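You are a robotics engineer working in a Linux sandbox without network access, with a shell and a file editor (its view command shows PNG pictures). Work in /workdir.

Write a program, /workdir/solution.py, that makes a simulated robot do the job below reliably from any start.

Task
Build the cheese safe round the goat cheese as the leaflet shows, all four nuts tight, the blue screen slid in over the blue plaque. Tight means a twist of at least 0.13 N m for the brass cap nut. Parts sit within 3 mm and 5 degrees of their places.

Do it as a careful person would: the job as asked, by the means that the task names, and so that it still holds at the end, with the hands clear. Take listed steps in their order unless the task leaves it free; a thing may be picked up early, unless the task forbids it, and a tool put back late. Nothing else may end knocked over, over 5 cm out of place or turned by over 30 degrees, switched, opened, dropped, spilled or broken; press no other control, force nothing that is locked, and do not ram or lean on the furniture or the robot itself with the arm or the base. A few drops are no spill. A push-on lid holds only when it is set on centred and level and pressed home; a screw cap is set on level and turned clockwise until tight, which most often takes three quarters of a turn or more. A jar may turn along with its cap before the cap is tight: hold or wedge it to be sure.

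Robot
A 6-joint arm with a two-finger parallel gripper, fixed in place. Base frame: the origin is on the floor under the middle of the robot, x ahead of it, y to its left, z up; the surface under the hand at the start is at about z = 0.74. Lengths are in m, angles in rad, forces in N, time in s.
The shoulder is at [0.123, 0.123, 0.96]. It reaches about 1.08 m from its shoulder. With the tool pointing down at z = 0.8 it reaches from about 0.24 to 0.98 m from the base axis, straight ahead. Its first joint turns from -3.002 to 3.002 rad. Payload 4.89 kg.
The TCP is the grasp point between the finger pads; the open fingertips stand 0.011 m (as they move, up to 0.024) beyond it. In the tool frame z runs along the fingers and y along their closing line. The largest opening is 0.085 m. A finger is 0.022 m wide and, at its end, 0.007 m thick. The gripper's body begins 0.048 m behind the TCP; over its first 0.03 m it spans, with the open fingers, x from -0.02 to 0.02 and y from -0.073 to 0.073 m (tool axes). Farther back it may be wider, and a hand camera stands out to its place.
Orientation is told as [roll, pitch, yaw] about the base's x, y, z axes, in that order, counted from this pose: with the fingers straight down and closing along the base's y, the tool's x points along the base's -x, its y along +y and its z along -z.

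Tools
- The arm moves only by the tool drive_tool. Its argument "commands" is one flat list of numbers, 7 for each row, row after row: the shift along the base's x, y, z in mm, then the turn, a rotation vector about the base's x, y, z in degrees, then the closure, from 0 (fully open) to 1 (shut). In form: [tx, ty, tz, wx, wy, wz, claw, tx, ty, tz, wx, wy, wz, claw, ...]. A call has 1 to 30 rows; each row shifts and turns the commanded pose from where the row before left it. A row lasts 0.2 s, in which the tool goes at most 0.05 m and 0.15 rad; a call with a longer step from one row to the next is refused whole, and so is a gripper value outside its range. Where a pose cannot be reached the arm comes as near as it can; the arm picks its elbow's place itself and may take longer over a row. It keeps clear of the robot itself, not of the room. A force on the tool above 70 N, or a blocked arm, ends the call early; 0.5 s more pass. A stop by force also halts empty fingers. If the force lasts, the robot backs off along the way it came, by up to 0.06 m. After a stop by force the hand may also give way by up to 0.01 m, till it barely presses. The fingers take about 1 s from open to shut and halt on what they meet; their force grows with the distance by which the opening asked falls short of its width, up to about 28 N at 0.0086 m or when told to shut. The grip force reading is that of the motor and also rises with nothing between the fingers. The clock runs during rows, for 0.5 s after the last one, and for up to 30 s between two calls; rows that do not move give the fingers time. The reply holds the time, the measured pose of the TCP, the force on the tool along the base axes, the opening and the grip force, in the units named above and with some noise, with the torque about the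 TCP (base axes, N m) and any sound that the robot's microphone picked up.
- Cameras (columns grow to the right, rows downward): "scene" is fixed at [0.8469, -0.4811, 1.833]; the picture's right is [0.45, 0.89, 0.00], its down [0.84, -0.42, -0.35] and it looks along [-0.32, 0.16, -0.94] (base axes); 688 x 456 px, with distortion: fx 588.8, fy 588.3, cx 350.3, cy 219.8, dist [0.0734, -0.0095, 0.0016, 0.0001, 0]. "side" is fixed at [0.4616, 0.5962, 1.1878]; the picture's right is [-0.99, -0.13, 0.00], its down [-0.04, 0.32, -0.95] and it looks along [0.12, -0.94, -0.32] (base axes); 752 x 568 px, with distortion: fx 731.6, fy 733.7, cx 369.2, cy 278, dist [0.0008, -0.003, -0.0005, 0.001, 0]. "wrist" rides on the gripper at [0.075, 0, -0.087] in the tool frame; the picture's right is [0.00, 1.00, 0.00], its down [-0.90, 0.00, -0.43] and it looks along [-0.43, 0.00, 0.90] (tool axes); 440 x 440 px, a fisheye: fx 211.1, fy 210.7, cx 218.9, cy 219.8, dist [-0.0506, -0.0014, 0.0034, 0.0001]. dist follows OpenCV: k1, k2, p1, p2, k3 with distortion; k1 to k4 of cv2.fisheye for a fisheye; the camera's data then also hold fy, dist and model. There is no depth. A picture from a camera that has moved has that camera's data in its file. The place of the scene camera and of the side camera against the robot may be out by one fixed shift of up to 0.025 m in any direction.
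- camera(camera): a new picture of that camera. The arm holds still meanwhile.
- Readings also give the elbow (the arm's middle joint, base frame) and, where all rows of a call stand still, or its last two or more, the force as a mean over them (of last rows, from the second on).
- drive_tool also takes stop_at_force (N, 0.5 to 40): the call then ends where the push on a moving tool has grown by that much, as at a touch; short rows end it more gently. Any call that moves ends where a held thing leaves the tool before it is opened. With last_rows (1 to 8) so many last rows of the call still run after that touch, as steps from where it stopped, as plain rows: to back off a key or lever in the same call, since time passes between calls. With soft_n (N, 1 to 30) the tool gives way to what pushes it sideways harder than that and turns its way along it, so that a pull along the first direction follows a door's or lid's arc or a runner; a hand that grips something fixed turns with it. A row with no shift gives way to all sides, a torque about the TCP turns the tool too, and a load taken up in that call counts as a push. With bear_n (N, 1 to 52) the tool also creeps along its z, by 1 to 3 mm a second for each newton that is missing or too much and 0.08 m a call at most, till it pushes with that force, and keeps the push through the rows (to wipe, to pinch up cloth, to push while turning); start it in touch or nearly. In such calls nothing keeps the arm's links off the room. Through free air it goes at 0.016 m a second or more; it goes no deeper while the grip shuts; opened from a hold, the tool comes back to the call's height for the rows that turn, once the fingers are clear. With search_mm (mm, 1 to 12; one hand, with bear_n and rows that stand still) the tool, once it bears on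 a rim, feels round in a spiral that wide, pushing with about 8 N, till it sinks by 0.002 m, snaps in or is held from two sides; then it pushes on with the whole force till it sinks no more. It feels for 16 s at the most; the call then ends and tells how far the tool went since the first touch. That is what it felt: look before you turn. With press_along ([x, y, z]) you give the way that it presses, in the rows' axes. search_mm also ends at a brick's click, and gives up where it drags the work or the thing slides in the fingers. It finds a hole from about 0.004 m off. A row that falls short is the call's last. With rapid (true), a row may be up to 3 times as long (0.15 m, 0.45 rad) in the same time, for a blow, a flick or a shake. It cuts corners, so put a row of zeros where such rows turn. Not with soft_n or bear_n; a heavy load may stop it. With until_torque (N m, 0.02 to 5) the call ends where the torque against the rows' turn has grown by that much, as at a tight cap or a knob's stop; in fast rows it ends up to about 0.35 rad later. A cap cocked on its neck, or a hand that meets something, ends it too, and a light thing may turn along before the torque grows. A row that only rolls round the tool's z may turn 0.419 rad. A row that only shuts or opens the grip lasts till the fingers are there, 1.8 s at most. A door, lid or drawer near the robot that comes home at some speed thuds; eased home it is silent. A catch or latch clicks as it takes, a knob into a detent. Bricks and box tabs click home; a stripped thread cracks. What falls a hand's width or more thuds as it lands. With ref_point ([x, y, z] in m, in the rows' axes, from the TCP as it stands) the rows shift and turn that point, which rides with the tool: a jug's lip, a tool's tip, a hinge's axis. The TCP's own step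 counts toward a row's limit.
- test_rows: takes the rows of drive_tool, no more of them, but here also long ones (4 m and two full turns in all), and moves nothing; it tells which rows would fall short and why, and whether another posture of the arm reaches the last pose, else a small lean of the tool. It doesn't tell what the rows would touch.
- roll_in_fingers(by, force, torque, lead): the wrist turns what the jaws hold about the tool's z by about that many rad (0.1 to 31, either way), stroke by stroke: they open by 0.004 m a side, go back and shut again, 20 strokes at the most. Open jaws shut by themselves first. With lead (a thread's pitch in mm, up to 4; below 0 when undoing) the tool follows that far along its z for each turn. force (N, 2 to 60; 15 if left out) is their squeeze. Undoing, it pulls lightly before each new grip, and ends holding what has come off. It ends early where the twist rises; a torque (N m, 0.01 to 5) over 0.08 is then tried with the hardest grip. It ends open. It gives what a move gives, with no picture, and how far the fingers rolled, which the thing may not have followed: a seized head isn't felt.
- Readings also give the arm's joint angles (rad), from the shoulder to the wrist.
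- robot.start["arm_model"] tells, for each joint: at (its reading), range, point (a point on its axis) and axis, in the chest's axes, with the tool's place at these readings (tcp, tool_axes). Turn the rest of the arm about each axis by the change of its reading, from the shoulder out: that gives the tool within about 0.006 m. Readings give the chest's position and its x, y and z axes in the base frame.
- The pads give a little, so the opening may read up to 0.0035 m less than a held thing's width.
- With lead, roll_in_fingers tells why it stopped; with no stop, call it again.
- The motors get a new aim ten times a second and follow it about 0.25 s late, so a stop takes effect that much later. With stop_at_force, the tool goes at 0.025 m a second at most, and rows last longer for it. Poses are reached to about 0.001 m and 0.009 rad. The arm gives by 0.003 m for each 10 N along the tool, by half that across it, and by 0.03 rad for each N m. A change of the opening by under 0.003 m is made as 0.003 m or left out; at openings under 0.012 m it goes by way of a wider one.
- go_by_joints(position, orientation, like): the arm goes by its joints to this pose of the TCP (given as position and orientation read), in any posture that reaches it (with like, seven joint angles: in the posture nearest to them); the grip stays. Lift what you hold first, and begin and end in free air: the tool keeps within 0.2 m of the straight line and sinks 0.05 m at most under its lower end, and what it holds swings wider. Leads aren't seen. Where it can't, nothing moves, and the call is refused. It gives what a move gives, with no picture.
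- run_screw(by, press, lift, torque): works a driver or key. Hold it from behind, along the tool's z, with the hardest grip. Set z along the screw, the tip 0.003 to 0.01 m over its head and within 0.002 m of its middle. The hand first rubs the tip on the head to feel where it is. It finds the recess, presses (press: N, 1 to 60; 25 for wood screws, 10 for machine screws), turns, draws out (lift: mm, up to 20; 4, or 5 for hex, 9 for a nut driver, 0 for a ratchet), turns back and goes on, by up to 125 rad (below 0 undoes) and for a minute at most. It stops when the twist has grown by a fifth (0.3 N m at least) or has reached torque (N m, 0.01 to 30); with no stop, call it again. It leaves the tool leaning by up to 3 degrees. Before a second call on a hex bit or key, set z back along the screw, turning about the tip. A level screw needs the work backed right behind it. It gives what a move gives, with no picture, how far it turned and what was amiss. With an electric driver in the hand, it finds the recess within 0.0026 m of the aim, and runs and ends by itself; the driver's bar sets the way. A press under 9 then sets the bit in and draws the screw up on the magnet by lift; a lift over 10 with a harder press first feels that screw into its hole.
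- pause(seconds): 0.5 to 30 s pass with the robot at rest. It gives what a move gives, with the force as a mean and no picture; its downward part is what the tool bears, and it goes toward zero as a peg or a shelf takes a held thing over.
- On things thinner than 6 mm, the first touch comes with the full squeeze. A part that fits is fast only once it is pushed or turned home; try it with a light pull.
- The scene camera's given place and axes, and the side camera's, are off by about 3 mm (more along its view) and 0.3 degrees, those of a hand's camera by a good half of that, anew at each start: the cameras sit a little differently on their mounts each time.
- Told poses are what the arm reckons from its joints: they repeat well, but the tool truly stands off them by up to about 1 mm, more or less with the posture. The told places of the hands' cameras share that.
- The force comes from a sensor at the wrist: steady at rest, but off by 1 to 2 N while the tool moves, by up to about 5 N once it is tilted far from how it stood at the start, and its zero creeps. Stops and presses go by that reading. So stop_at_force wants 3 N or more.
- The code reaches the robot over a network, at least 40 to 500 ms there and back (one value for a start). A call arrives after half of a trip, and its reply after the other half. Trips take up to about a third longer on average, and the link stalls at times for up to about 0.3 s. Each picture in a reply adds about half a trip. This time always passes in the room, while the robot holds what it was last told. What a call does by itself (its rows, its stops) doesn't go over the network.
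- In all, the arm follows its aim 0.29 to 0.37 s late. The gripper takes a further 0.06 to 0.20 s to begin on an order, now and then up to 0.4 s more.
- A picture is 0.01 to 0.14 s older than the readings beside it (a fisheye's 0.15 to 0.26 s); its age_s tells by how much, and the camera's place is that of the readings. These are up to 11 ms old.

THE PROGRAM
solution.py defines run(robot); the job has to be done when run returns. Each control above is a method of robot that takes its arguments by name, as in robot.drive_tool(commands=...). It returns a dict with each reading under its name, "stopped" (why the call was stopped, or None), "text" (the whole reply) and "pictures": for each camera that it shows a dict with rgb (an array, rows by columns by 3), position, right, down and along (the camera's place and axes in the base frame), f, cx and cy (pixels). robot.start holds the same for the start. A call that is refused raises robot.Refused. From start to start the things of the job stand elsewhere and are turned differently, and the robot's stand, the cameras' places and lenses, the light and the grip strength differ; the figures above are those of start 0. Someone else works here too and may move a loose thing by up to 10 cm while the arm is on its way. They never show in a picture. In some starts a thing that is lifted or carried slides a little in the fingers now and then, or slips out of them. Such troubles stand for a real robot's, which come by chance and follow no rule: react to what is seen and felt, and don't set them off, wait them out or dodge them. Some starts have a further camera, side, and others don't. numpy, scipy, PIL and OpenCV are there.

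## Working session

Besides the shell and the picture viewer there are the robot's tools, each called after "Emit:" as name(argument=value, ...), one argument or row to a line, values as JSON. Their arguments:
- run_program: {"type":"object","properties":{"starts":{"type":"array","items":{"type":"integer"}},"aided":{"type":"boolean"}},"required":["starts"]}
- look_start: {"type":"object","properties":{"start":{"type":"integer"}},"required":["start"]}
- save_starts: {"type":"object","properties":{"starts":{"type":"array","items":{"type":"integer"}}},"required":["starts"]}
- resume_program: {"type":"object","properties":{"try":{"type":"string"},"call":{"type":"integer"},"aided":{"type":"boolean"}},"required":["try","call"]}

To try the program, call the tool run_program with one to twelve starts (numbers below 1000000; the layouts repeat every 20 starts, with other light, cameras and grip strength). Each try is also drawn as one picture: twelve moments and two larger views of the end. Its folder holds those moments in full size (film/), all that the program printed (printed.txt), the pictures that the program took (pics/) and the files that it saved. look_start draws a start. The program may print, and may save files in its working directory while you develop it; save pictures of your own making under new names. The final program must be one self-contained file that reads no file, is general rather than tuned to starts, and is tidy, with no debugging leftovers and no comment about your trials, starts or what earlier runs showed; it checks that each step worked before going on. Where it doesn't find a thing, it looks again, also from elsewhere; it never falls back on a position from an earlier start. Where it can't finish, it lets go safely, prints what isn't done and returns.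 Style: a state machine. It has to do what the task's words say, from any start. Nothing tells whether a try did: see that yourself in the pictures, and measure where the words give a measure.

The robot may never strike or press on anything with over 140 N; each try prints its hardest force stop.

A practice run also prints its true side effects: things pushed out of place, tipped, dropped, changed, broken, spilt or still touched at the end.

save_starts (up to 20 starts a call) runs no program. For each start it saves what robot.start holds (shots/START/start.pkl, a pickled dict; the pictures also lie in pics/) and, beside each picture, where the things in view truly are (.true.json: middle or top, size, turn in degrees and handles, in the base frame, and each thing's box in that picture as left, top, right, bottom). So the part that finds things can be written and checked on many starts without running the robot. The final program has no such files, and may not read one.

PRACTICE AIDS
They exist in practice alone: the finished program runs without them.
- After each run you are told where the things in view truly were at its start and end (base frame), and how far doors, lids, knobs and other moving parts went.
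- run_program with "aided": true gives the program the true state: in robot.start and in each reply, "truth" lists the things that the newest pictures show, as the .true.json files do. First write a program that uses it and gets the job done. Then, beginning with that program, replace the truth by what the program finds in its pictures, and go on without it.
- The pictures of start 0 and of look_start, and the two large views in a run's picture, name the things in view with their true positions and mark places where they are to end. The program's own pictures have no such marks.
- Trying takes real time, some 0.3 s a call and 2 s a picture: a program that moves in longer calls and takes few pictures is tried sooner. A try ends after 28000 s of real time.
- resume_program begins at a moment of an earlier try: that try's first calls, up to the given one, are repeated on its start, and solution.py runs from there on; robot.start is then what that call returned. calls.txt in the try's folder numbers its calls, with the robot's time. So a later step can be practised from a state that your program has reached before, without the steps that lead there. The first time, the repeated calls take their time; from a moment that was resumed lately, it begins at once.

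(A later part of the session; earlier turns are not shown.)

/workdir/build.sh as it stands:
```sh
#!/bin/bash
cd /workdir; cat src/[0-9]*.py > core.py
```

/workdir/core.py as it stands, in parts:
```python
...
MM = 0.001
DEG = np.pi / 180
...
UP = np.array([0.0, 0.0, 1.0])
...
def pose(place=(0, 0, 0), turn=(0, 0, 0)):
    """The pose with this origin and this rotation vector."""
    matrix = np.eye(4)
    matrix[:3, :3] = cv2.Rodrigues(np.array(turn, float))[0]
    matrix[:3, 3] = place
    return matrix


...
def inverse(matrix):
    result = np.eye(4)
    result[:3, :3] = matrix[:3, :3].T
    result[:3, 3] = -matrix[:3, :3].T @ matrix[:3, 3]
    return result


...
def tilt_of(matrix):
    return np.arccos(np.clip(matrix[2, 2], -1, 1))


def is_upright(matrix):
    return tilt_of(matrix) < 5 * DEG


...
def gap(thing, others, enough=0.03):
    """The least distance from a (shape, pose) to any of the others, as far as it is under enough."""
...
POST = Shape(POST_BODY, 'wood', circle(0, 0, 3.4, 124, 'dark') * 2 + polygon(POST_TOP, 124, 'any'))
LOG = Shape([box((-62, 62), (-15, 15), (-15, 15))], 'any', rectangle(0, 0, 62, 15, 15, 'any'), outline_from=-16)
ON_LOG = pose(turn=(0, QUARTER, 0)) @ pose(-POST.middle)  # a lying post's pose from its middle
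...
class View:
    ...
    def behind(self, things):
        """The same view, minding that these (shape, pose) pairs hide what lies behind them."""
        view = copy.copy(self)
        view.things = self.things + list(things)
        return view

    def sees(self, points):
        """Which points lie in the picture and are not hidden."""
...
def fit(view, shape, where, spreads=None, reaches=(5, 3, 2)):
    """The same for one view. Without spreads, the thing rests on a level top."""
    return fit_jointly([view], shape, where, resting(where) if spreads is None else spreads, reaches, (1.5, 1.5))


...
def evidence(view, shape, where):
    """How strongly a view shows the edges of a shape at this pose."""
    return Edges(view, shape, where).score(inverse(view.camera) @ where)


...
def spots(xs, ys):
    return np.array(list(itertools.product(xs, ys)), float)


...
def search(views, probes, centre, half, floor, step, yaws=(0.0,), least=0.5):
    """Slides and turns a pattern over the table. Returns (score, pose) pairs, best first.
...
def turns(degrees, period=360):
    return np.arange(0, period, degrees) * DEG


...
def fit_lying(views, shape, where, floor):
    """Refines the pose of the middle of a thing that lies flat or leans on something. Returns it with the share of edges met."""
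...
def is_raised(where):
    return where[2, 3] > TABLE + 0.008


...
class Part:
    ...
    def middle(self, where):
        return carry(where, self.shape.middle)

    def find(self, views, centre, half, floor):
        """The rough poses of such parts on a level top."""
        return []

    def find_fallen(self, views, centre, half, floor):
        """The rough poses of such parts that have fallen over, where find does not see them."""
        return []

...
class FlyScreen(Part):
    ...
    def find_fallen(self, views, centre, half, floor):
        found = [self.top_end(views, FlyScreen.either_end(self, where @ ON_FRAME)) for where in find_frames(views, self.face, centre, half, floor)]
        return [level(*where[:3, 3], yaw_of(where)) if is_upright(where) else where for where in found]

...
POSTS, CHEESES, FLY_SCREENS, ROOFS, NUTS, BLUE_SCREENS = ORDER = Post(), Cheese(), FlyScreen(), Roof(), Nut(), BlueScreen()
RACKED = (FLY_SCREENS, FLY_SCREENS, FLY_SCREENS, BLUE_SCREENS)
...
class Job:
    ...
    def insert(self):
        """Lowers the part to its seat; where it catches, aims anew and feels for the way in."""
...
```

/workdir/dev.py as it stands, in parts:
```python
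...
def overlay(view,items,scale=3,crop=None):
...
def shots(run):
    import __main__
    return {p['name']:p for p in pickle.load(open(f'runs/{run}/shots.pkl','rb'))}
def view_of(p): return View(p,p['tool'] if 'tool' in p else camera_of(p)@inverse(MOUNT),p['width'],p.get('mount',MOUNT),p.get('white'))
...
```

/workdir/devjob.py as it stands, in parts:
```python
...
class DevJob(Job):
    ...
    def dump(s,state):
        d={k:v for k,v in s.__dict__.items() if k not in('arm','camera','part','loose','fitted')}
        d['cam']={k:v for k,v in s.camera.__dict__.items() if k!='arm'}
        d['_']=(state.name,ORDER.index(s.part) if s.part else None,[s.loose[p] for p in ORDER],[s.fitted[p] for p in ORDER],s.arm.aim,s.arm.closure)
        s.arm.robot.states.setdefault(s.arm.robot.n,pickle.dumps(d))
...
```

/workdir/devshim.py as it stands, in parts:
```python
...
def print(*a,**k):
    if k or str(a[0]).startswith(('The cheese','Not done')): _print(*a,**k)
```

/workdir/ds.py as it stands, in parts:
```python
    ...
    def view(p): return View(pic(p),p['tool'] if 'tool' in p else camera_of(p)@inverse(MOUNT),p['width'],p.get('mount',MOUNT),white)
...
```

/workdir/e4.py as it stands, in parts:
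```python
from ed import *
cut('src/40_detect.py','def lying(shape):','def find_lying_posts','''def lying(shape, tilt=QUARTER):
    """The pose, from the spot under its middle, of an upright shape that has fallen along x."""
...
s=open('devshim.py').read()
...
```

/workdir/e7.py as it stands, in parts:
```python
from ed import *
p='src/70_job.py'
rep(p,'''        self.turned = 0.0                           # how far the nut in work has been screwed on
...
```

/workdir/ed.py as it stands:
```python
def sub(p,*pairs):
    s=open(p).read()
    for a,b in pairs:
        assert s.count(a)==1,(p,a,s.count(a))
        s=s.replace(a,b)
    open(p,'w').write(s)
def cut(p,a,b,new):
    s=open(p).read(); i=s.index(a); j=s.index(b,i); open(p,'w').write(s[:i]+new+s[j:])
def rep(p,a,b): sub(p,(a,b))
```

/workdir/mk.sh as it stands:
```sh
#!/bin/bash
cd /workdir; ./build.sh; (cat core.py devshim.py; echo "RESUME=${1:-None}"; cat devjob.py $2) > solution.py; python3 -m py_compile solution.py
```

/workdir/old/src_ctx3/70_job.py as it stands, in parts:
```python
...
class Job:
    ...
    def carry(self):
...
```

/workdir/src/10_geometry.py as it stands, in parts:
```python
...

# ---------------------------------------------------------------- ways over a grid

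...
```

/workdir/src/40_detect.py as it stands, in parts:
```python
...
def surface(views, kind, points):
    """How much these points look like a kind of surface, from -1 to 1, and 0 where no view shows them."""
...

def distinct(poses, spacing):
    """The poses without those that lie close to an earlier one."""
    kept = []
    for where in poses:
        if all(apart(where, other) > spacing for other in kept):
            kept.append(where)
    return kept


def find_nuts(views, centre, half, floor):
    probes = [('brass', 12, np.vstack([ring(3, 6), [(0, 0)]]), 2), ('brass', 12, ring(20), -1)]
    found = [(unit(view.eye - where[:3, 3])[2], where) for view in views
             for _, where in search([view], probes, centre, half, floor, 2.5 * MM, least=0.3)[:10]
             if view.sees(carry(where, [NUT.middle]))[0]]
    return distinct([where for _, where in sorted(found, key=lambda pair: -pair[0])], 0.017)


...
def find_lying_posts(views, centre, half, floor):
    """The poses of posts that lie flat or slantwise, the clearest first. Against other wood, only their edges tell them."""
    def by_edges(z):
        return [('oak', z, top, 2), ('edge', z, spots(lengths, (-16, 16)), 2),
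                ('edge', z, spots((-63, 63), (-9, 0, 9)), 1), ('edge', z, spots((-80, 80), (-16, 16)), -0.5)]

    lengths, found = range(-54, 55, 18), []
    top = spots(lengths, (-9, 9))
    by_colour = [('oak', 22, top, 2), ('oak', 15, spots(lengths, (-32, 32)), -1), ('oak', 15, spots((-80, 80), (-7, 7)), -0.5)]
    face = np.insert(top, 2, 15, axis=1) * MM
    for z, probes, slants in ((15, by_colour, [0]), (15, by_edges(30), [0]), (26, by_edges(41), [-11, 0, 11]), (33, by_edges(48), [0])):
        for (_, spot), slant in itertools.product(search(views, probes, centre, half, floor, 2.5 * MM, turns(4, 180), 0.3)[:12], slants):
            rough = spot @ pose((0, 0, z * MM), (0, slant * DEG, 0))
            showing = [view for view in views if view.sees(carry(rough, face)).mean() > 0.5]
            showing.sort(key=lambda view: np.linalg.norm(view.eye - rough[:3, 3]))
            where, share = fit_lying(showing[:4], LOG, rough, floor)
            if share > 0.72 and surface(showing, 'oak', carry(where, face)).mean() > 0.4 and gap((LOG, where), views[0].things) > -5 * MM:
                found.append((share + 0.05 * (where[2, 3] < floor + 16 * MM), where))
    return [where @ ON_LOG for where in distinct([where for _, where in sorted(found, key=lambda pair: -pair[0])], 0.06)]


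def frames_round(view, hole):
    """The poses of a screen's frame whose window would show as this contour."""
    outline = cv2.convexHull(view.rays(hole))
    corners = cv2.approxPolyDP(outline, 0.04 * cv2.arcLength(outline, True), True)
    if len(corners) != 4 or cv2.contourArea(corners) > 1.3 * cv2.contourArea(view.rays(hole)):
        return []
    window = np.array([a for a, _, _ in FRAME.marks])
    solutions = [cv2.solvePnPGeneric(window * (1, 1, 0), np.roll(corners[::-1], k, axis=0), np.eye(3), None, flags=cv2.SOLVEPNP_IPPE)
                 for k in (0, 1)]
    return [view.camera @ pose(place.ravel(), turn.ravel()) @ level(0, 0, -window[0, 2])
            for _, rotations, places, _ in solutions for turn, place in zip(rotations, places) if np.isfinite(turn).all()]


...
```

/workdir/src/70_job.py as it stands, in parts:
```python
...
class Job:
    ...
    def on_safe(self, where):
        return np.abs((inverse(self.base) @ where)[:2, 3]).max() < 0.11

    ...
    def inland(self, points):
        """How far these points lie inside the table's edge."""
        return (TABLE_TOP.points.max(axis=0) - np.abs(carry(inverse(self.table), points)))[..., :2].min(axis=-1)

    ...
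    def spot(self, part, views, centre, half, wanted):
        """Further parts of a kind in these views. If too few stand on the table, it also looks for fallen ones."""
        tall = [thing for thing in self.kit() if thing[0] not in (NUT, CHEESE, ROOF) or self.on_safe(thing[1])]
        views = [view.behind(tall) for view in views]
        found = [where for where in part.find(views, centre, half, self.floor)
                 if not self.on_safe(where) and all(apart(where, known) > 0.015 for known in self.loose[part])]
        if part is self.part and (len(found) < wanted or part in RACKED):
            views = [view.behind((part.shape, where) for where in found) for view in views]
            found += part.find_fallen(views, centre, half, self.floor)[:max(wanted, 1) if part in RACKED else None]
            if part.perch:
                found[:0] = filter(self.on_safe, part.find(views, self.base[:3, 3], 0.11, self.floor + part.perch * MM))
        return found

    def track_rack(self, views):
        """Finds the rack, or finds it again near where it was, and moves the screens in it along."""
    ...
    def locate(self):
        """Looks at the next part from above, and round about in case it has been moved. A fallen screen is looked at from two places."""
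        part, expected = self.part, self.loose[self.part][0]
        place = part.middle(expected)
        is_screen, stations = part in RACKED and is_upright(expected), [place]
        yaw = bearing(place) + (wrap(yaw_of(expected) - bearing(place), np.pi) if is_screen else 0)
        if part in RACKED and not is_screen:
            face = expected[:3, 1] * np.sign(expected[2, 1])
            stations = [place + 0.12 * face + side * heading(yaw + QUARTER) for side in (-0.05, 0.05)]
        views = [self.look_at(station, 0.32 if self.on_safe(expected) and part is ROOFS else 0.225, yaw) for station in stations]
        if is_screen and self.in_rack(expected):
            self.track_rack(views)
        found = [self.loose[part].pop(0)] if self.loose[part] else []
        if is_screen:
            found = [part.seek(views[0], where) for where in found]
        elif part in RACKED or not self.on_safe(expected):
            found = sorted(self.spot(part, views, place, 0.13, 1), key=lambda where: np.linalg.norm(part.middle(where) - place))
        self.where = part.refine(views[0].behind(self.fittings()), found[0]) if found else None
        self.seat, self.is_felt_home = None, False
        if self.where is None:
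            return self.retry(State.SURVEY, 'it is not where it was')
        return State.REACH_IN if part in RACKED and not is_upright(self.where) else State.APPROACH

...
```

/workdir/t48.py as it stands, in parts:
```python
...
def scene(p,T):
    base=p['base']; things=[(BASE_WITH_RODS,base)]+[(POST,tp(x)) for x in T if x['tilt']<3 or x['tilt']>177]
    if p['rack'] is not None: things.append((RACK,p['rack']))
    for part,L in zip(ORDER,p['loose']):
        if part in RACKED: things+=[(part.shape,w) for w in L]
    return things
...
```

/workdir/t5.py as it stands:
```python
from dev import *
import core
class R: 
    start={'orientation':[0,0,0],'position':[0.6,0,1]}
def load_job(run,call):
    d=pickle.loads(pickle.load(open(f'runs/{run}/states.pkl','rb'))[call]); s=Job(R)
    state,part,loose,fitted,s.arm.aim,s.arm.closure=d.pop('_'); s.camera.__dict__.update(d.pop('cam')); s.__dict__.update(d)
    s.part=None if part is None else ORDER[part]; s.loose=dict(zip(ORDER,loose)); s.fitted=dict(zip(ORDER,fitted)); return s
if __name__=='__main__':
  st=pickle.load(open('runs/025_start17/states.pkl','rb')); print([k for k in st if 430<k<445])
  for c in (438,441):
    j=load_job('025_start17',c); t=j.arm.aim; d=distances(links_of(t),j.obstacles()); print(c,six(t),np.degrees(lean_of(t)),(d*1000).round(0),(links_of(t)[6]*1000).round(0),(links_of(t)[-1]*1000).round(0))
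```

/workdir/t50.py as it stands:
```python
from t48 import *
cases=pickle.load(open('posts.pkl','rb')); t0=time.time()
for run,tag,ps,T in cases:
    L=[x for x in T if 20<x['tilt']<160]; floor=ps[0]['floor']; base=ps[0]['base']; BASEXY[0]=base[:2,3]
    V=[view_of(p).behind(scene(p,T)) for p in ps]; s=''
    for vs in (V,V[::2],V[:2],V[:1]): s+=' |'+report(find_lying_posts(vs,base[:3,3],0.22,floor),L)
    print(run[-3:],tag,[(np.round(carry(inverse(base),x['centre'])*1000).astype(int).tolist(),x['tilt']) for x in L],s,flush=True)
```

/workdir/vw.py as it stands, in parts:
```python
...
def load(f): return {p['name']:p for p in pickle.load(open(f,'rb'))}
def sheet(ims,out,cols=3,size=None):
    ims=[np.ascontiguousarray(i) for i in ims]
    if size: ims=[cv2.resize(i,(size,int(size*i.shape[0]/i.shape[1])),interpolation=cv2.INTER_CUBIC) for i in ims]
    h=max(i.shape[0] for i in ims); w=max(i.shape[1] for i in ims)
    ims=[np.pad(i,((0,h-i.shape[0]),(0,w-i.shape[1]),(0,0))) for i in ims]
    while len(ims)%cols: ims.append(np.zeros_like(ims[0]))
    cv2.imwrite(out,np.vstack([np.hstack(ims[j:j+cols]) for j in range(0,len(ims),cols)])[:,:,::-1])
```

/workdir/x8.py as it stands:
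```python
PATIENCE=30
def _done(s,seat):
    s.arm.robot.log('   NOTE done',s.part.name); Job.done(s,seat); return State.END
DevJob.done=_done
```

```bash
cd /workdir; cat > e8.py <<'E'
from ed import *
sub('src/40_detect.py',
("""    for z, probes, slants in ((15, by_colour, [0]), (15, by_edges(30), [0]), (26, by_edges(41), [-11, 0, 11]), (33, by_edges(48), [0])):
        for (_, spot), slant in itertools""","""    for z, probes, slants in ((15, by_colour, [0]), (15, by_edges(30), [0]), (26, by_edges(41), [-11, 0, 11]), (33, by_edges(48), [0])):
        for (score, spot), slant in itertools"""),
("""            if share > 0.72 and surface(showing, 'oak', carry(where, face)).mean() > 0.4 and gap((LOG, where), views[0].things) > -5 * MM:
                found.append((share + 0.05 * (where[2, 3] < floor + 16 * MM), where))
""","""            is_clear = share > 0.72 or share > 0.6 and score > 0.75
            if is_clear and surface(showing, 'oak', carry(where, face)).mean() > 0.4 and gap((LOG, where), views[0].things) > -7 * MM:
                found.append((share + 0.05 * (where[2, 3] < floor + 16 * MM), where))
"""))
sub('src/70_job.py',
("""            found += part.find_fallen(views, centre, half, self.floor)[:max(wanted, 1) if part in RACKED else None]
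            if part.perch:
                found[:0] = filter(self.on_safe, part.find(views, self.base[:3, 3], 0.11, self.floor + part.perch * MM))
""","""            if part.perch:
                found[:0] = filter(self.on_safe, part.find(views, self.base[:3, 3], 0.11, self.floor + part.perch * MM))
            fallen = [where for where in part.find_fallen(views, centre, half, self.floor) if self.inland(part.middle(where)) > -0.02]
            found += fallen[:max(wanted - len(found), part in RACKED)]
"""),
("""A fallen screen is looked at from two places.\"\"\"""","""A fallen post or screen is looked at from two places.\"\"\""""),
("""        if part in RACKED and not is_screen:
            face = expected[:3, 1] * np.sign(expected[2, 1])
""","""        if part in (POSTS, *RACKED) and not is_upright(expected):
            face = UP if part is POSTS else expected[:3, 1] * np.sign(expected[2, 1])
"""),
("""        elif part in RACKED or not self.on_safe(expected):
""","""        elif len(views) > 1 or not (self.on_safe(expected) and is_raised(expected)):
"""))
E
python3 e8.py; ./build.sh; (python3 t48.py > /tmp/a.txt & python3 t50.py > /tmp/b.txt; wait); grep -E "NONE|FALSE|r1" /tmp/a.txt | sed 's/old[^|]*//g' | grep -E "NONE|FALSE|r1";  grep -E "NONE|FALSE" /tmp/b.txt; for r in 050_start400 054_start415 054_start417 054_start419 054_start421 052_start414 054_start424; do echo $r; grep -E "^== (RECOVER|SURVEY)|NOTE posts" runs/$r/log.txt; done
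```

```text
026_start17 SUR 148 [[-176, 397, 16]]  | 3: new e5.4(r1) 6.4s 
044_start307 LOC 143 [[62, 162, 15]]  | 1: new e3.2(r0) FALSE 1.3s 
044_start307 SUR 200 [[62, 162, 15]]  | 3: new e1.5(r0) 6.0s | 7: new e1.8(r1) FALSE 9.5s | 11: new e0.2(r0) 13.1s 
044_start307 LOC 246 [[62, 162, 15]]  | 1: new e2.0(r0) FALSE 1.3s 
044_start307 LOC 294 [[62, 162, 15]]  | 1: new e0.8(r0) FALSE 1.5s 
044_start307 LOC 318 [[62, 162, 15]]  | 1: new e0.3(r0) FALSE 1.3s 
048_start307 LOC 143 [[62, 162, 15]]  | 1: new e2.6(r0) FALSE 1.2s 
050_start400 DAT 62 [[-8, 3, 34]]  | 3: new e1.7(r1) FALSE 6.0s | 7: new e1.1(r0) 10.7s | 11: new e0.9(r0) 13.9s 
051_start403 DAT 102 [[-81, 194, 16]]  | 3: new e1.3(r0) FALSE 6.8s | 7: new e1.4(r0) 11.6s | 11: new e1.3(r0) 14.3s 
051_start406 DAT 96 [[202, 35, 16]]  | 3: new e1.7(r0) FALSE 5.4s 
051_start409 DAT 133 [[90, 170, 16]]  | 3: new e1.1(r0) FALSE 6.2s 
401 DATA [([-59, -169, 22], 90)]  | e3.6(r0) | e21.7(r0) FALSE | NONE FALSE FALSE | NONE FALSE
403 DATA [([-81, 194, 16], 90)]  | e1.1(r0) | NONE | e1.1(r0) | NONE FALSE FALSE
404 DATA [([152, -184, 16], 90)]  | e1.0(r0) | NONE FALSE | NONE | NONE FALSE
405 DATA [([-121, -128, 16], 90)]  | e1.4(r0) | e1.4(r0) FALSE | NONE | NONE FALSE
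406 DATA [([202, 35, 16], 90)]  | e1.4(r0) | e1.4(r0) FALSE | e1.2(r0) | e1.2(r0) FALSE
409 DATA [([90, 170, 16], 90)]  | e1.2(r0) FALSE | e1.1(r0) | e1.2(r0) | e1.4(r0) FALSE
410 DATA [([278, 0, 14], 90)]  | NONE | NONE | NONE | NONE
411 DATA [([-198, -8, 15], 90)]  | e1.0(r0) | e1.1(r0) | e1.1(r0) | e1.3(r0) FALSE FALSE
412 DATA [([133, -172, 16], 90)]  | e1.4(r0) | e1.5(r0) | e1.5(r0) | e1.5(r0) FALSE
413 DATA2 []  | | | | FALSE
413 DATA3 [([-165, -197, 19], 83)]  | NONE | NONE FALSE | NONE | NONE FALSE
414 DATA1 [([32, -119, 31], 102)]  | e2.7(r0) | e2.5(r0) | e6.9(r0) | e3.8(r0) FALSE
415 DATA1 [([-133, -85, 27], 100)]  | e4.3(r0) | e4.2(r0) | e15.0(r0) | NONE
415 DATA2 [([-133, -85, 27], 100), ([20, 195, 24], 90)]  | e2.6(r0) e1.9(r1) | e11.2(r1) e2.1(r0) FALSE | e16.2(r0) e1.1(r1) | NONE e13.3(r0)
416 DATA1 [([14, 35, 33], 90)]  | e1.0(r0) | e1.2(r0) | e0.7(r0) | e1.2(r0) FALSE
417 DATA1 [([-6, -79, 34], 90)]  | e0.9(r0) | e0.8(r0) | e0.9(r0) | e7.5(r0) FALSE
417 DATA2 [([-6, -78, 34], 90)]  | e1.5(r0) | NONE | e1.1(r0) | e10.0(r0) FALSE
417 DATA3 [([-6, -78, 34], 90)]  | e1.1(r0) | e0.9(r0) | e0.9(r0) | e2.6(r0) FALSE
418 DATA1 [([-3, -76, 33], 90)]  | e1.3(r0) | e1.3(r0) | e1.0(r0) | e2.0(r0) FALSE
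419 DATA1 [([-31, -126, 29], 102)]  | e1.7(r0) | e5.4(r0) | e6.8(r0) | e8.9(r0) FALSE
419 DATA2 [([-32, -126, 29], 102), ([-75, 182, 16], 90)]  | e3.7(r1) e0.7(r0) | e1.5(r1) e0.7(r0) | e4.1(r2) e3.2(r0) FALSE | e7.4(r1) e0.9(r0)
420 DATA1 [([52, 224, 17], 90)]  | e2.2(r0) | e2.2(r0) | e2.2(r0) | e2.2(r0) FALSE FALSE
421 DATA1 [([145, -53, 27], 100)]  | e0.8(r0) | e1.6(r0) FALSE | e1.0(r0) FALSE | e1.1(r0) FALSE FALSE FALSE
421 DATA2 [([22, 70, 34], 90), ([146, -53, 27], 100)]  | e0.5(r0) e0.5(r1) FALSE | e0.4(r1) e2.1(r0) FALSE | e0.4(r1) e4.8(r0) | e0.8(r1) e3.2(r0)
423 DATA3 [([-173, -23, 15], 90)]  | e0.6(r0) | e0.6(r0) | e0.8(r0) | e0.8(r0) FALSE
424 DATA1 []  | | | | FALSE FALSE
050_start400
== SURVEY: call 12 t 22
== RECOVER:post call 48 t 101
   NOTE posts [([-8.0, 3.0, 34.0], 90)]
054_start415
== SURVEY: call 12 t 27
== RECOVER:post call 84 t 190
   NOTE posts [([-133.0, -85.0, 27.0], 100)]
== RECOVER:post call 109 t 238
   NOTE posts [([-133.0, -85.0, 27.0], 100), ([20.0, 195.0, 24.0], 90)]
054_start417
== SURVEY: call 12 t 25
== RECOVER:post call 78 t 162
   NOTE posts [([-6.0, -79.0, 34.0], 90)]
== RECOVER:post call 103 t 204
   NOTE posts [([-6.0, -78.0, 34.0], 90), ([-43.0, -85.0, 111.0], 10)]
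== RECOVER:post call 128 t 246
   NOTE posts [([-6.0, -78.0, 34.0], 90), ([-43.0, -85.0, 111.0], 10), ([13.0, 65.0, 81.0], 0)]
054_start419
== SURVEY: call 12 t 23
== RECOVER:post call 90 t 202
   NOTE posts [([-31.0, -126.0, 29.0], 102)]
== RECOVER:post call 115 t 239
   NOTE posts [([-32.0, -126.0, 29.0], 102), ([-75.0, 182.0, 16.0], 90)]
054_start421
== SURVEY: call 12 t 26
== RECOVER:post call 109 t 247
   NOTE posts [([145.0, -53.0, 27.0], 100)]
== RECOVER:post call 134 t 288
   NOTE posts [([22.0, 70.0, 34.0], 90), ([146.0, -53.0, 27.0], 100)]
052_start414
== SURVEY: call 12 t 24
== RECOVER:post call 89 t 182
   NOTE posts [([32.0, -119.0, 31.0], 102)]
== RECOVER:post call 114 t 224
   NOTE posts [([3.0, 21.0, 34.0], 90), ([32.0, -119.0, 31.0], 102)]
054_start424
== SURVEY: call 12 t 26
== RECOVER:post call 96 t 240
   NOTE posts [([65.0, -44.0, 78.0], 0)]
== RECOVER:post call 121 t 285
   NOTE posts [([64.0, -44.0, 78.0], 0), ([-14.0, 3.0, 31.0], 90)]
```

```bash
cd /workdir; cat > t52.py <<'E'
from t48 import *
import sys
def feats(V,c,h,floor,L):
    lengths=range(-54,55,18); top = spots(lengths, (-9, 9)); face = np.insert(top, 2, 15, axis=1) * MM; out=[]
    def by_edges(z):
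        return [('oak', z, top, 2), ('edge', z, spots(lengths, (-16, 16)), 2),
                ('edge', z, spots((-63, 63), (-9, 0, 9)), 1), ('edge', z, spots((-80, 80), (-16, 16)), -0.5)]
    by_colour = [('oak', 22, top, 2), ('oak', 15, spots(lengths, (-32, 32)), -1), ('oak', 15, spots((-80, 80), (-7, 7)), -0.5)]
    for z, probes, slants in ((15, by_colour, [0]), (15, by_edges(30), [0]), (26, by_edges(41), [-11, 0, 11]), (33, by_edges(48), [0])):
        for sc,spot in search(V, probes, c,h, floor, 2.5 * MM, turns(4, 180), 0.3)[:12]:
            for slant in slants:
                rough = spot @ pose((0, 0, z * MM), (0, slant * DEG, 0))
                showing = [view for view in V if view.sees(carry(rough, face)).mean() > 0.5]
                showing.sort(key=lambda view: np.linalg.norm(view.eye - rough[:3, 3]))
                where, share = fit_lying(showing[:4], LOG, rough, floor)
                if share<0.6: continue
                e=min([np.linalg.norm(where[:3,3]-x['centre'])*1000 for x in L]+[999])
                out.append(dict(e=e,share=share,sc=sc,col=probes is by_colour,oak=surface(showing,'oak',carry(where,face)).mean(),gap=gap((LOG,where),V[0].things)*1000,ev=np.mean([evidence(v,LOG,where) for v in showing[:4]]),z=(where[2,3]-floor)*1000,low=(carry(where,LOG.points)[:,2].min()-floor)*1000,n=len(showing),vis=np.mean([v.sees(carry(where,face)).mean() for v in showing[:4]]),xy=where[:2,3],tilt=np.degrees(tilt_of(where))))
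    return out
R=[]
if sys.argv[1]=='a':
  for run,tag,ps,T in pickle.load(open('posts.pkl','rb')):
    L=[x for x in T if 20<x['tilt']<160]; V=[view_of(p).behind(scene(p,T)) for p in ps]
    for vs in (V[::2],V[:2],V[3:]): R.append((run,tag,len(vs),L,ps[0]['base'],feats(vs,ps[0]['base'][:3,3],0.22,ps[0]['floor'],L)))
else:
  for run,tag,ps,T in pickle.load(open('posts2.pkl','rb')):
    if tag.startswith('APP') or run=='044_start307' and int(ps[0]['name'])>210: continue
    L=[x for x in T if 20<x['tilt']<160]; V=[view_of(p).behind(scene(p,T)) for p in ps[:7]]; near=tag.startswith('LOC')
    c,h=(ps[0]['tool'][:3,3],0.13) if near else (ps[0]['base'][:3,3],0.6)
    for n in sorted({min(k,len(V)) for k in (3,7)}): R.append((run,tag,n,L,ps[0]['base'],feats(V[:n],c,h,ps[0]['floor'],L)))
pickle.dump(R,open('/tmp/f%s.pkl'%sys.argv[1],'wb'))
E
python3 t52.py a & python3 t52.py b; wait
cat > t53.py <<'E'
import pickle,numpy as np
R=pickle.load(open('/tmp/fa.pkl','rb'))+pickle.load(open('/tmp/fb.pkl','rb'))
def test(name,merit,thr):
    tp=fp=first=0; bad=0
    for run,tag,n,L,base,F in R:
        F=sorted([f for f in F if merit(f)>thr and np.linalg.norm(f['xy']-base[:2,3])<0.6],key=lambda f:-merit(f)); K=[]
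        for f in F:
            if all(np.linalg.norm(f['xy']-k['xy'])>0.06 for k in K): K.append(f)
        tp+=sum(f['e']<8 for f in K); bad+=sum(8<=f['e']<25 for f in K); fp+=sum(f['e']>=25 for f in K); first+=bool(K) and K[0]['e']>=25
    print(name,thr,'tp',tp,'rough',bad,'fp',fp,'first',first)
print(sum(len(r[3]) for r in R))
flat=lambda f:0.05*(f['z']<16)
test('cur',lambda f:(f['share']+flat(f))*((f['share']>0.72 or f['sc']>0.75) and f['oak']>0.4 and f['gap']>-7),0.1)
test('prev',lambda f:(f['share']+flat(f))*((f['share']>0.72) and f['oak']>0.4 and f['gap']>-5),0.1)
for t in (0.7,0.73,0.76,0.8): test('A',lambda f:(f['share']+flat(f)+0.01*min(f['gap'],0))*(f['oak']>0.4),t)
for t in (0.7,0.73,0.76,0.8): test('B',lambda f:((f['share']+f['ev'])/2+flat(f)+0.01*min(f['gap'],0))*(f['oak']>0.4),t)
for t in (0.7,0.73,0.76,0.8): test('C',lambda f:((f['share']+f['ev'])/2+flat(f)+0.01*min(f['gap'],0))*(f['oak']>0.4 and f['vis']>0.6),t)
for t in (0.7,0.73,0.76,0.8): test('D',lambda f:((f['share']+f['ev'])/2+flat(f)+0.01*min(f['gap'],0)-0.01*max(0,min(f['low'],f['gap'])-9))*(f['oak']>0.4 and f['vis']>0.6),t)
for t in (0.7,0.73,0.76,0.8): test('E',lambda f:(f['share']+flat(f)+0.01*min(f['gap'],0))*(f['oak']>0.4 and f['vis']>0.6 and f['ev']>0.68),t)
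E
python3 t53.py
```

```text
161
cur 0.1 tp 128 rough 13 fp 45 first 11
prev 0.1 tp 125 rough 14 fp 17 first 8
A 0.7 tp 128 rough 16 fp 71 first 16
A 0.73 tp 126 rough 15 fp 40 first 10
A 0.76 tp 124 rough 14 fp 21 first 8
A 0.8 tp 120 rough 12 fp 11 first 4
B 0.7 tp 128 rough 13 fp 29 first 6
B 0.73 tp 126 rough 13 fp 11 first 3
B 0.76 tp 122 rough 12 fp 6 first 1
B 0.8 tp 117 rough 11 fp 6 first 1
C 0.7 tp 124 rough 14 fp 25 first 7
C 0.73 tp 122 rough 14 fp 8 first 4
C 0.76 tp 118 rough 13 fp 3 first 2
C 0.8 tp 113 rough 12 fp 2 first 1
D 0.7 tp 124 rough 13 fp 26 first 8
D 0.73 tp 122 rough 13 fp 9 first 5
D 0.76 tp 118 rough 12 fp 4 first 3
D 0.8 tp 113 rough 11 fp 2 first 1
E 0.7 tp 119 rough 14 fp 26 first 9
E 0.73 tp 118 rough 14 fp 14 first 4
E 0.76 tp 116 rough 14 fp 8 first 3
E 0.8 tp 112 rough 12 fp 3 first 2
```

```bash
cd /workdir; cat > e8.py <<'E'
from ed import *
s=open('src/40_detect.py').read()
a=s.index('        for (score, spot), slant in'); b=s.index('def frames_round')
s=s[:a]+'''        for (_, spot), slant in itertools.product(search(views, probes, centre, half, floor, 2.5 * MM, turns(4, 180), 0.3)[:12], slants):
            rough = spot @ pose((0, 0, z * MM), (0, slant * DEG, 0))
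            showing = [view for view in views if view.sees(carry(rough, face)).mean() > 0.5]
            showing = sorted(showing, key=lambda view: np.linalg.norm(view.eye - rough[:3, 3]))[:4]
            where, share = fit_lying(showing, LOG, rough, floor)
            if share > 0.6 and surface(showing, 'oak', carry(where, face)).mean() > 0.4:
                clarity = (share + np.mean([evidence(view, LOG, where) for view in showing])) / 2
                likelihood = 0.05 * (where[2, 3] < floor + 16 * MM) + 10 * gap((LOG, where), views[0].things, 0)
                found.append((clarity + likelihood, where @ ON_LOG))
    return distinct([where for merit, where in sorted(found, key=lambda pair: -pair[0]) if merit > 0.74], 0.06, POST.middle)


'''+s[b:]
s=s.replace('''def distinct(poses, spacing):
    """The poses without those that lie close to an earlier one."""''','''def distinct(poses, spacing):
    """The poses without those that lie close to an earlier one."""''')
s=s.replace("found.append((clarity + likelihood, where @ ON_LOG))","found.append((clarity + likelihood, where))")
s=s.replace("    return distinct([where for merit, where in sorted(found, key=lambda pair: -pair[0]) if merit > 0.74], 0.06, POST.middle)","    return [where @ ON_LOG for where in distinct(best_first(found, 0.74), 0.06)]")
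s=s.replace('''def distinct(poses''','''def best_first(pairs, least=-np.inf):
    """The poses of these (merit, pose) pairs that have more than the least merit, in its order."""
    return [where for merit, where in sorted(pairs, key=lambda pair: -pair[0]) if merit > least]


def distinct(poses''')
s=s.replace("distinct([where for _, where in sorted(found, key=lambda pair: -pair[0])], ","distinct(best_first(found), ")
open('src/40_detect.py','w').write(s)
E
python3 e8.py; grep -n "best_first" src/40_detect.py; python3 - <<'E'
import re
s=open('/workdir/src/10_geometry.py').read(); print(s[s.index('def gap'):s.index('# ---------------------------------------------------------------- ways')])
E
./mk.sh "('050_start400',48)" x8.py
```

```text
145:def best_first(pairs, least=-np.inf):
164:    return distinct(best_first(found), 0.017)
283:    return [where @ ON_LOG for where in distinct(best_first(found, 0.74), 0.06)]
326:    return distinct(best_first(found), 0.05)
def gap(thing, others, enough=0.03):
    """The least distance from a (shape, pose) to any of the others, as far as it is under enough."""
    least = enough
    for other in others:
        if np.linalg.norm(carry(thing[1], thing[0].middle) - carry(other[1], other[0].middle)) < thing[0].radius + other[0].radius + least:
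            for (shape, where), (against, there) in ((thing, other), (other, thing)):
                points = carry(inverse(there) @ where, shape.wire)
                points = points[np.linalg.norm(points - against.middle, axis=1) < against.radius + enough]
                if len(points):
                    least = min(least, *(solid.distance(points).min() for solid in against.solids))
    return least
```

Emit:
resume_program(
  try="050_start400",
  call=48,
  aided=true,
)

```text
start 400: the program ran to its end; ended at 262 s after 72 calls; force stops 0; side effects: none; picture: runs/055_start400/film.png
truly, at the start (base frame, m): cheese safe base middle [0.534, -0.334, 0.817], turned -126.0 degrees; grooved post middle [0.751, -0.394, 0.802], turned 8.0 degrees; grooved post middle [0.63, -0.18, 0.802], turned -70.0 degrees; grooved post middle [0.849, -0.318, 0.802], turned -121.0 degrees; grooved post middle [0.698, -0.185, 0.802], turned 131.0 degrees; fly screen middle [0.765, -0.085, 0.805], turned -33.0 degrees; fly screen middle [0.785, -0.053, 0.805], turned -33.0 degrees; fly screen middle [0.806, -0.021, 0.805], turned -33.0 degrees; blue sliding screen middle [0.827, 0.011, 0.824], turned -33.0 degrees; slotted roof board middle [0.38, -0.537, 0.758], turned -136.0 degrees; dry goat cheese middle [0.417, -0.797, 0.756], turned 143.0 degrees; brass cap nut middle [0.264, -0.693, 0.751], turned -140.0 degrees; brass cap nut middle [0.719, -0.459, 0.751], turned 135.0 degrees; brass cap nut middle [0.179, -0.54, 0.751], turned 160.0 degrees; brass cap nut middle [0.604, -0.558, 0.751], turned -9.0 degrees; screen holder middle [0.796, -0.037, 0.756], turned -123.0 degrees
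truly, at the end (base frame, m): cheese safe base middle [0.534, -0.334, 0.817], turned -127.0 degrees; grooved post middle [0.751, -0.394, 0.802], turned 8.0 degrees; grooved post middle [0.63, -0.18, 0.802], turned -70.0 degrees; grooved post middle [0.849, -0.318, 0.802], turned -121.0 degrees; grooved post middle [0.55, -0.445, 0.816], turned 144.0 degrees; fly screen middle [0.765, -0.085, 0.805], turned -33.0 degrees; fly screen middle [0.785, -0.053, 0.805], turned -33.0 degrees; fly screen middle [0.806, -0.021, 0.805], turned -33.0 degrees; blue sliding screen middle [0.827, 0.011, 0.824], turned -33.0 degrees; slotted roof board middle [0.38, -0.537, 0.758], turned -136.0 degrees; dry goat cheese middle [0.417, -0.797, 0.756], turned 143.0 degrees; brass cap nut middle [0.264, -0.693, 0.751], turned -140.0 degrees; brass cap nut middle [0.719, -0.459, 0.751], turned 135.0 degrees; brass cap nut middle [0.179, -0.54, 0.751], turned 160.0 degrees; brass cap nut middle [0.604, -0.558, 0.751], turned -9.0 degrees; leaflet middle [0.714, -0.679, 0.873], turned -132.0 degrees
```

```bash
cd /workdir; cat ev.sh; W=200 ./ev.sh 055_start400; grep "^==" runs/055_start400/log.txt | tr '\n' ';'; ./mk.sh "('054_start417',78)" x8.py
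```

```text
#!/bin/bash
for d in "$@"; do echo "#### $d"; grep -E '^   (RETRY|SLID|MISS|DROP|NOW|SKIP|SCREEN|plan|stock|NOTE)|heard|Traceback|Error' runs/$d/log.txt | sed 's/array//; s/true-est/te/; s/ \+/ /g; s/the commanded.*//' | awk '{k=$1 $2 $3 $4; if(k==p && ($1=="RETRY"||$1=="SCREEN")) n++; else n=0; p=k; if(n<2) print}' | cut -c1-${W:-150}; done
#### 055_start400
 plan post hold x -18 lean -90 None
 NOTE lying te [-0.82 0.46 1.41] 90 104.0 14
 RETRY post LIFT -> PARK #61 it has to be gripped anew
 plan post hold x -13 lean -45 None
 NOTE lying te [-0.39 0.1 0.54] 90 15.0 -75
 SLID post LIFT #79 (1.4 -0.0 -1.5 | 0 -0 -0) True te (([-1.42, 0.3 , 1.14]), 90)
 RETRY post LIFT -> PARK #79 it has to be gripped anew
 NOTE lying te [-0.56 1.23 0.54] 180 150.0 60
 NOTE done post
== RECOVER:post call 48 t 102;== CHOOSE:post call 52 t 108;== LOCATE:post call 52 t 108;== APPROACH:post call 54 t 111;== GRASP:post call 57 t 120;== LIFT:post call 59 t 122;== PARK:post call 61 t 124;== LOCATE:post call 68 t 142;== APPROACH:post call 72 t 149;== GRASP:post call 75 t 158;== LIFT:post call 77 t 160;== PARK:post call 79 t 162;== LOCATE:post call 86 t 183;== APPROACH:post call 88 t 188;== GRASP:post call 91 t 194;== LIFT:post call 93 t 196;== ALIGN:post call 95 t 198;== SLIDE_IN:post call 101 t 210;== INSERT:post call 102 t 215;== RELEASE:post call 116 t 255;== VERIFY:post call 118 t 258;
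```

Emit:
resume_program(
  try="054_start417",
  call=78,
  aided=true,
)

```text
start 417: the program ran to its end; ended at 284 s after 52 calls; force stops 0; side effects: none; picture: runs/056_start417/film.png
truly, at the start (base frame, m): cheese safe base middle [0.365, -0.371, 0.817], turned -126.0 degrees; grooved post middle [0.518, -0.491, 0.802], turned 21.0 degrees; grooved post middle [0.617, -0.379, 0.802], turned -128.0 degrees; grooved post middle [0.703, -0.359, 0.802], turned 43.0 degrees; grooved post middle [0.665, -0.428, 0.802], turned 91.0 degrees; fly screen middle [0.5, -0.184, 0.805], turned -43.0 degrees; fly screen middle [0.526, -0.156, 0.805], turned -43.0 degrees; fly screen middle [0.552, -0.129, 0.805], turned -43.0 degrees; blue sliding screen middle [0.578, -0.101, 0.824], turned -43.0 degrees; slotted roof board middle [0.125, -0.525, 0.758], turned -128.0 degrees; dry goat cheese middle [0.181, -0.735, 0.756], turned 9.0 degrees; brass cap nut middle [0.45, -0.557, 0.751], turned -63.0 degrees; brass cap nut middle [0.373, -0.67, 0.751], turned -30.0 degrees; brass cap nut middle [0.278, -0.651, 0.751], turned 124.0 degrees; brass cap nut middle [0.347, -0.581, 0.751], turned -56.0 degrees
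truly, at the end (base frame, m): cheese safe base middle [0.364, -0.37, 0.817], turned -126.0 degrees; grooved post middle [0.475, -0.352, 0.816], turned 144.0 degrees; grooved post middle [0.346, -0.259, 0.816], turned -124.0 degrees; grooved post middle [0.703, -0.359, 0.802], turned 43.0 degrees; grooved post middle [0.665, -0.428, 0.802], turned 91.0 degrees; fly screen middle [0.5, -0.184, 0.805], turned -43.0 degrees; fly screen middle [0.526, -0.156, 0.805], turned -43.0 degrees; fly screen middle [0.552, -0.129, 0.805], turned -43.0 degrees; blue sliding screen middle [0.578, -0.101, 0.824], turned -43.0 degrees; slotted roof board middle [0.125, -0.525, 0.758], turned -128.0 degrees; dry goat cheese middle [0.181, -0.735, 0.756], turned 9.0 degrees; brass cap nut middle [0.45, -0.557, 0.751], turned -63.0 degrees; brass cap nut middle [0.373, -0.67, 0.751], turned -30.0 degrees; brass cap nut middle [0.278, -0.651, 0.751], turned 124.0 degrees; brass cap nut middle [0.347, -0.581, 0.751], turned -56.0 degrees; leaflet middle [0.553, -0.692, 0.873], turned -140.0 degrees
```

```bash
cd /workdir; W=200 ./ev.sh 056_start417; ./mk.sh "('054_start415',84)" x8.py
```

```text
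#### 056_start417
 plan post hold x -13 lean -45 None
 NOTE lying te [-0.67 0.66 -1.87] 90 -170.0 -80
 SLID post LIFT #91 (-2.3 0.1 2.8 | -0 -0 0) True te (([ 1.5 , -0.58, -0.74]), 90)
 RETRY post LIFT -> PARK #91 it has to be gripped anew
 NOTE done post
```

Emit:
resume_program(
  try="054_start415",
  call=84,
  aided=true,
)

```text
start 415: the program ran to its end; ended at 372 s after 71 calls; force stops 0; side effects: none; picture: runs/057_start415/film.png
truly, at the start (base frame, m): cheese safe base middle [0.36, -0.332, 0.817], turned 147.0 degrees; grooved post middle [0.487, -0.203, 0.802], turned -83.0 degrees; grooved post middle [0.619, -0.383, 0.802], turned -81.0 degrees; grooved post middle [0.433, -0.166, 0.802], turned -37.0 degrees; grooved post middle [0.723, -0.239, 0.802], turned 124.0 degrees; fly screen middle [0.54, -0.112, 0.805], turned -34.0 degrees; fly screen middle [0.561, -0.08, 0.805], turned -34.0 degrees; fly screen middle [0.582, -0.048, 0.805], turned -34.0 degrees; blue sliding screen middle [0.603, -0.017, 0.824], turned -34.0 degrees; slotted roof board middle [0.166, -0.519, 0.758], turned -115.0 degrees; dry goat cheese middle [0.123, -0.803, 0.756], turned -1.0 degrees; brass cap nut middle [0.048, -0.68, 0.751], turned 16.0 degrees; brass cap nut middle [0.495, -0.447, 0.751], turned -31.0 degrees; brass cap nut middle [-0.002, -0.654, 0.751], turned 123.0 degrees; brass cap nut middle [0.234, -0.797, 0.751], turned 115.0 degrees; screen holder middle [0.572, -0.064, 0.756], turned -124.0 degrees
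truly, at the end (base frame, m): cheese safe base middle [0.36, -0.332, 0.817], turned 147.0 degrees; grooved post middle [0.337, -0.222, 0.816], turned -124.0 degrees; grooved post middle [0.472, -0.309, 0.816], turned 147.0 degrees; grooved post middle [0.249, -0.355, 0.816], turned -33.0 degrees; grooved post middle [0.723, -0.239, 0.802], turned 124.0 degrees; fly screen middle [0.54, -0.112, 0.805], turned -34.0 degrees; fly screen middle [0.561, -0.08, 0.805], turned -34.0 degrees; fly screen middle [0.582, -0.048, 0.805], turned -34.0 degrees; blue sliding screen middle [0.603, -0.017, 0.824], turned -34.0 degrees; slotted roof board middle [0.166, -0.519, 0.758], turned -115.0 degrees; dry goat cheese middle [0.123, -0.803, 0.756], turned -1.0 degrees; brass cap nut middle [0.048, -0.68, 0.751], turned 16.0 degrees; brass cap nut middle [0.495, -0.447, 0.751], turned -31.0 degrees; brass cap nut middle [-0.002, -0.654, 0.751], turned 123.0 degrees; brass cap nut middle [0.234, -0.797, 0.751], turned 115.0 degrees; leaflet middle [0.519, -0.698, 0.873], turned -130.0 degrees
```

```bash
cd /workdir; W=200 ./ev.sh 057_start415; ./mk.sh "('054_start419',90)" x8.py
```

```text
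#### 057_start415
 plan post hold x -13 lean -45 None
 RETRY post APPROACH -> LOCATE #92 it has moved
 plan post hold x -18 lean -90 None
 NOTE lying te [-1.97 -0.41 1.19] 100 -155.0 -66
 SLID post LIFT #103 (0.2 0.2 -2.7 | -0 0 1) True te (([ 0.92, -0.53, 0.81]), 102)
 RETRY post LIFT -> PARK #103 it has to be gripped anew
 plan post hold x -13 lean -45 None
 NOTE lying te [-0.86 -0.99 0.31] 90 -90.0 -0
 RETRY post LIFT -> PARK #120 it has to be gripped anew
 NOTE done post
```

Emit:
resume_program(
  try="054_start419",
  call=90,
  aided=true,
)

```text
start 419: the program ran to its end; ended at 317 s after 49 calls; force stops 0; side effects: none; picture: runs/058_start419/film.png
truly, at the start (base frame, m): cheese safe base middle [0.525, -0.395, 0.817], turned -27.0 degrees; grooved post middle [0.736, -0.36, 0.802], turned 19.0 degrees; grooved post middle [0.399, -0.273, 0.802], turned 163.0 degrees; grooved post middle [0.588, -0.142, 0.802], turned -49.0 degrees; grooved post middle [0.636, -0.177, 0.802], turned 7.0 degrees; fly screen middle [0.783, -0.204, 0.805], turned -26.0 degrees; fly screen middle [0.8, -0.17, 0.805], turned -26.0 degrees; fly screen middle [0.816, -0.136, 0.805], turned -26.0 degrees; blue sliding screen middle [0.833, -0.102, 0.824], turned -26.0 degrees; slotted roof board middle [0.267, -0.499, 0.758], turned 135.0 degrees; dry goat cheese middle [0.182, -0.647, 0.756], turned 148.0 degrees; brass cap nut middle [0.275, -0.72, 0.751], turned 108.0 degrees; brass cap nut middle [0.467, -0.569, 0.751], turned -54.0 degrees; brass cap nut middle [0.252, -0.777, 0.751], turned 94.0 degrees; brass cap nut middle [0.389, -0.645, 0.751], turned -177.0 degrees; screen holder middle [0.808, -0.153, 0.756], turned -116.0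 degrees
truly, at the end (base frame, m): cheese safe base middle [0.525, -0.395, 0.817], turned -27.0 degrees; grooved post middle [0.632, -0.361, 0.816], turned 152.0 degrees; grooved post middle [0.399, -0.273, 0.802], turned 163.0 degrees; grooved post middle [0.49, -0.287, 0.816], turned -117.0 degrees; grooved post middle [0.417, -0.429, 0.816], turned -27.0 degrees; fly screen middle [0.783, -0.204, 0.805], turned -26.0 degrees; fly screen middle [0.8, -0.17, 0.805], turned -26.0 degrees; fly screen middle [0.816, -0.136, 0.805], turned -26.0 degrees; blue sliding screen middle [0.833, -0.102, 0.824], turned -26.0 degrees; slotted roof board middle [0.267, -0.499, 0.758], turned 135.0 degrees; dry goat cheese middle [0.182, -0.647, 0.756], turned 148.0 degrees; brass cap nut middle [0.275, -0.72, 0.751], turned 108.0 degrees; brass cap nut middle [0.467, -0.569, 0.751], turned -54.0 degrees; brass cap nut middle [0.252, -0.777, 0.751], turned 94.0 degrees; brass cap nut middle [0.389, -0.645, 0.751], turned -177.0 degrees; leaflet middle [0.64, -0.642, 0.873], turned -136.0 degrees
```

```bash
cd /workdir; W=200 ./ev.sh 058_start419; ./mk.sh "('054_start417',103)" x8.py
```

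```text
#### 058_start419
 plan post hold x -18 lean 90 None
 RETRY post APPROACH -> LOCATE #98 it has moved
 plan post hold x -13 lean -45 None
 NOTE lying te [ 1.25 1.02 -2.38] 102 -117.0 -123
 RETRY post LIFT -> PARK #110 it has to be gripped anew
 NOTE done post
```

Emit:
resume_program(
  try="054_start417",
  call=103,
  aided=true,
)

```text
start 417: the program ran to its end; ended at 637 s after 148 calls; force stops 0; side effects: none; picture: runs/059_start417/film.png
truly, at the start (base frame, m): cheese safe base middle [0.365, -0.371, 0.817], turned -126.0 degrees; grooved post middle [0.518, -0.491, 0.802], turned 21.0 degrees; grooved post middle [0.617, -0.379, 0.802], turned -128.0 degrees; grooved post middle [0.703, -0.359, 0.802], turned 43.0 degrees; grooved post middle [0.665, -0.428, 0.802], turned 91.0 degrees; fly screen middle [0.5, -0.184, 0.805], turned -43.0 degrees; fly screen middle [0.526, -0.156, 0.805], turned -43.0 degrees; fly screen middle [0.552, -0.129, 0.805], turned -43.0 degrees; blue sliding screen middle [0.578, -0.101, 0.824], turned -43.0 degrees; slotted roof board middle [0.125, -0.525, 0.758], turned -128.0 degrees; dry goat cheese middle [0.181, -0.735, 0.756], turned 9.0 degrees; brass cap nut middle [0.45, -0.557, 0.751], turned -63.0 degrees; brass cap nut middle [0.373, -0.67, 0.751], turned -30.0 degrees; brass cap nut middle [0.278, -0.651, 0.751], turned 124.0 degrees; brass cap nut middle [0.347, -0.581, 0.751], turned -56.0 degrees
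truly, at the end (base frame, m): cheese safe base middle [0.364, -0.371, 0.817], turned -126.0 degrees; grooved post middle [0.304, -0.321, 0.773], turned -170.0 degrees; grooved post middle [0.347, -0.26, 0.816], turned -124.0 degrees; grooved post middle [0.32, -0.287, 0.85], turned 164.0 degrees; grooved post middle [0.476, -0.353, 0.816], turned 144.0 degrees; fly screen middle [0.5, -0.184, 0.805], turned -43.0 degrees; fly screen middle [0.526, -0.156, 0.805], turned -43.0 degrees; fly screen middle [0.552, -0.129, 0.805], turned -43.0 degrees; blue sliding screen middle [0.578, -0.101, 0.824], turned -43.0 degrees; slotted roof board middle [0.125, -0.525, 0.758], turned -128.0 degrees; dry goat cheese middle [0.181, -0.735, 0.756], turned 9.0 degrees; brass cap nut middle [0.45, -0.557, 0.751], turned -63.0 degrees; brass cap nut middle [0.373, -0.67, 0.751], turned -30.0 degrees; brass cap nut middle [0.278, -0.651, 0.751], turned 124.0 degrees; brass cap nut middle [0.347, -0.581, 0.751], turned -56.0 degrees; screen holder middle [0.539, -0.142, 0.756], turned -133.0 degrees
```

```bash
cd /workdir; W=200 ./ev.sh 059_start417
```

```text
#### 059_start417
 RETRY post LOCATE -> SURVEY #109 it is not where it was
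 stock [3, 1, 3, 1, 4, 1] True
 RETRY post LOCATE -> SURVEY #125 it is not where it was
 stock [2, 1, 3, 1, 4, 1] True
 RETRY post LOCATE -> SURVEY #149 it is not where it was
 stock [3, 1, 3, 1, 4, 1] True
 RETRY post LOCATE -> SURVEY #173 it is not where it was
 stock [3, 1, 3, 1, 4, 1] True
 RETRY post LOCATE -> SURVEY #197 it is not where it was
 stock [1, 1, 3, 1, 4, 1] True
 NOTE done post
```

```bash
cd /workdir; cat > t54.py <<'E'
from t5 import *
ims=[]
for run,n in (('057_start415','92'),('058_start419','98')):
    S=shots(run); print([(k,p['tag'][:4]) for k,p in S.items()][:12])
    for k,p in S.items():
        if p['tag']=='APPROACH:post' and not is_upright(p['where']):
            j=[(POST,p['base']@s) for s in p['fitted'][0].values()]
            v=view_of(p).behind(j); w=p['where']@inverse(ON_LOG)
            f,sh=fit(v,LOG,w); x=min([x for x in p['read']['truth'] if x['name']=='grooved post'],key=lambda x:np.linalg.norm(x['centre']-w[:3,3]))
            print(run,k,'share %.2f'%sh,'before',(x['centre']-w[:3,3])*1000,'tilt %.0f'%np.degrees(tilt_of(w)),x['tilt'],'after',(x['centre']-f[:3,3])*1000)
            ims.append(overlay(v,[(LOG,f)],2,30))
sheet(ims,'v/a.png',3,400)
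E
python3 t54.py
```

```text
[('88', 'RECO'), ('90', 'LOCA'), ('92', 'APPR'), ('94', 'LOCA'), ('96', 'LOCA'), ('98', 'APPR'), ('101', 'GRAS'), ('103', 'LIFT'), ('105', 'PARK'), ('111', 'LOCA'), ('113', 'LOCA'), ('115', 'APPR')]
057_start415 92 share 0.52 before [  6.2  -12.41 -15.97] tilt 7 100 after [  7.03 -16.47 -16.4 ]
057_start415 98 share 0.93 before [-1.55 -0.99  1.08] tilt 9 100 after [-1.97 -0.41  1.19]
057_start415 115 share 0.99 before [-0.91 -0.21  0.31] tilt 0 90 after [-0.86 -0.99  0.31]
[('94', 'RECO'), ('96', 'LOCA'), ('98', 'APPR'), ('100', 'LOCA'), ('102', 'LOCA'), ('105', 'APPR'), ('108', 'GRAS'), ('110', 'LIFT'), ('113', 'PARK'), ('119', 'LOCA'), ('121', 'APPR'), ('124', 'GRAS')]
058_start419 98 share 0.40 before [-4.02  6.48 15.1 ] tilt 7 102 after [-2.53  7.7  15.28]
058_start419 105 share 0.95 before [-0.39 -1.95 -3.08] tilt 10 102 after [ 1.25  1.02 -2.38]
```

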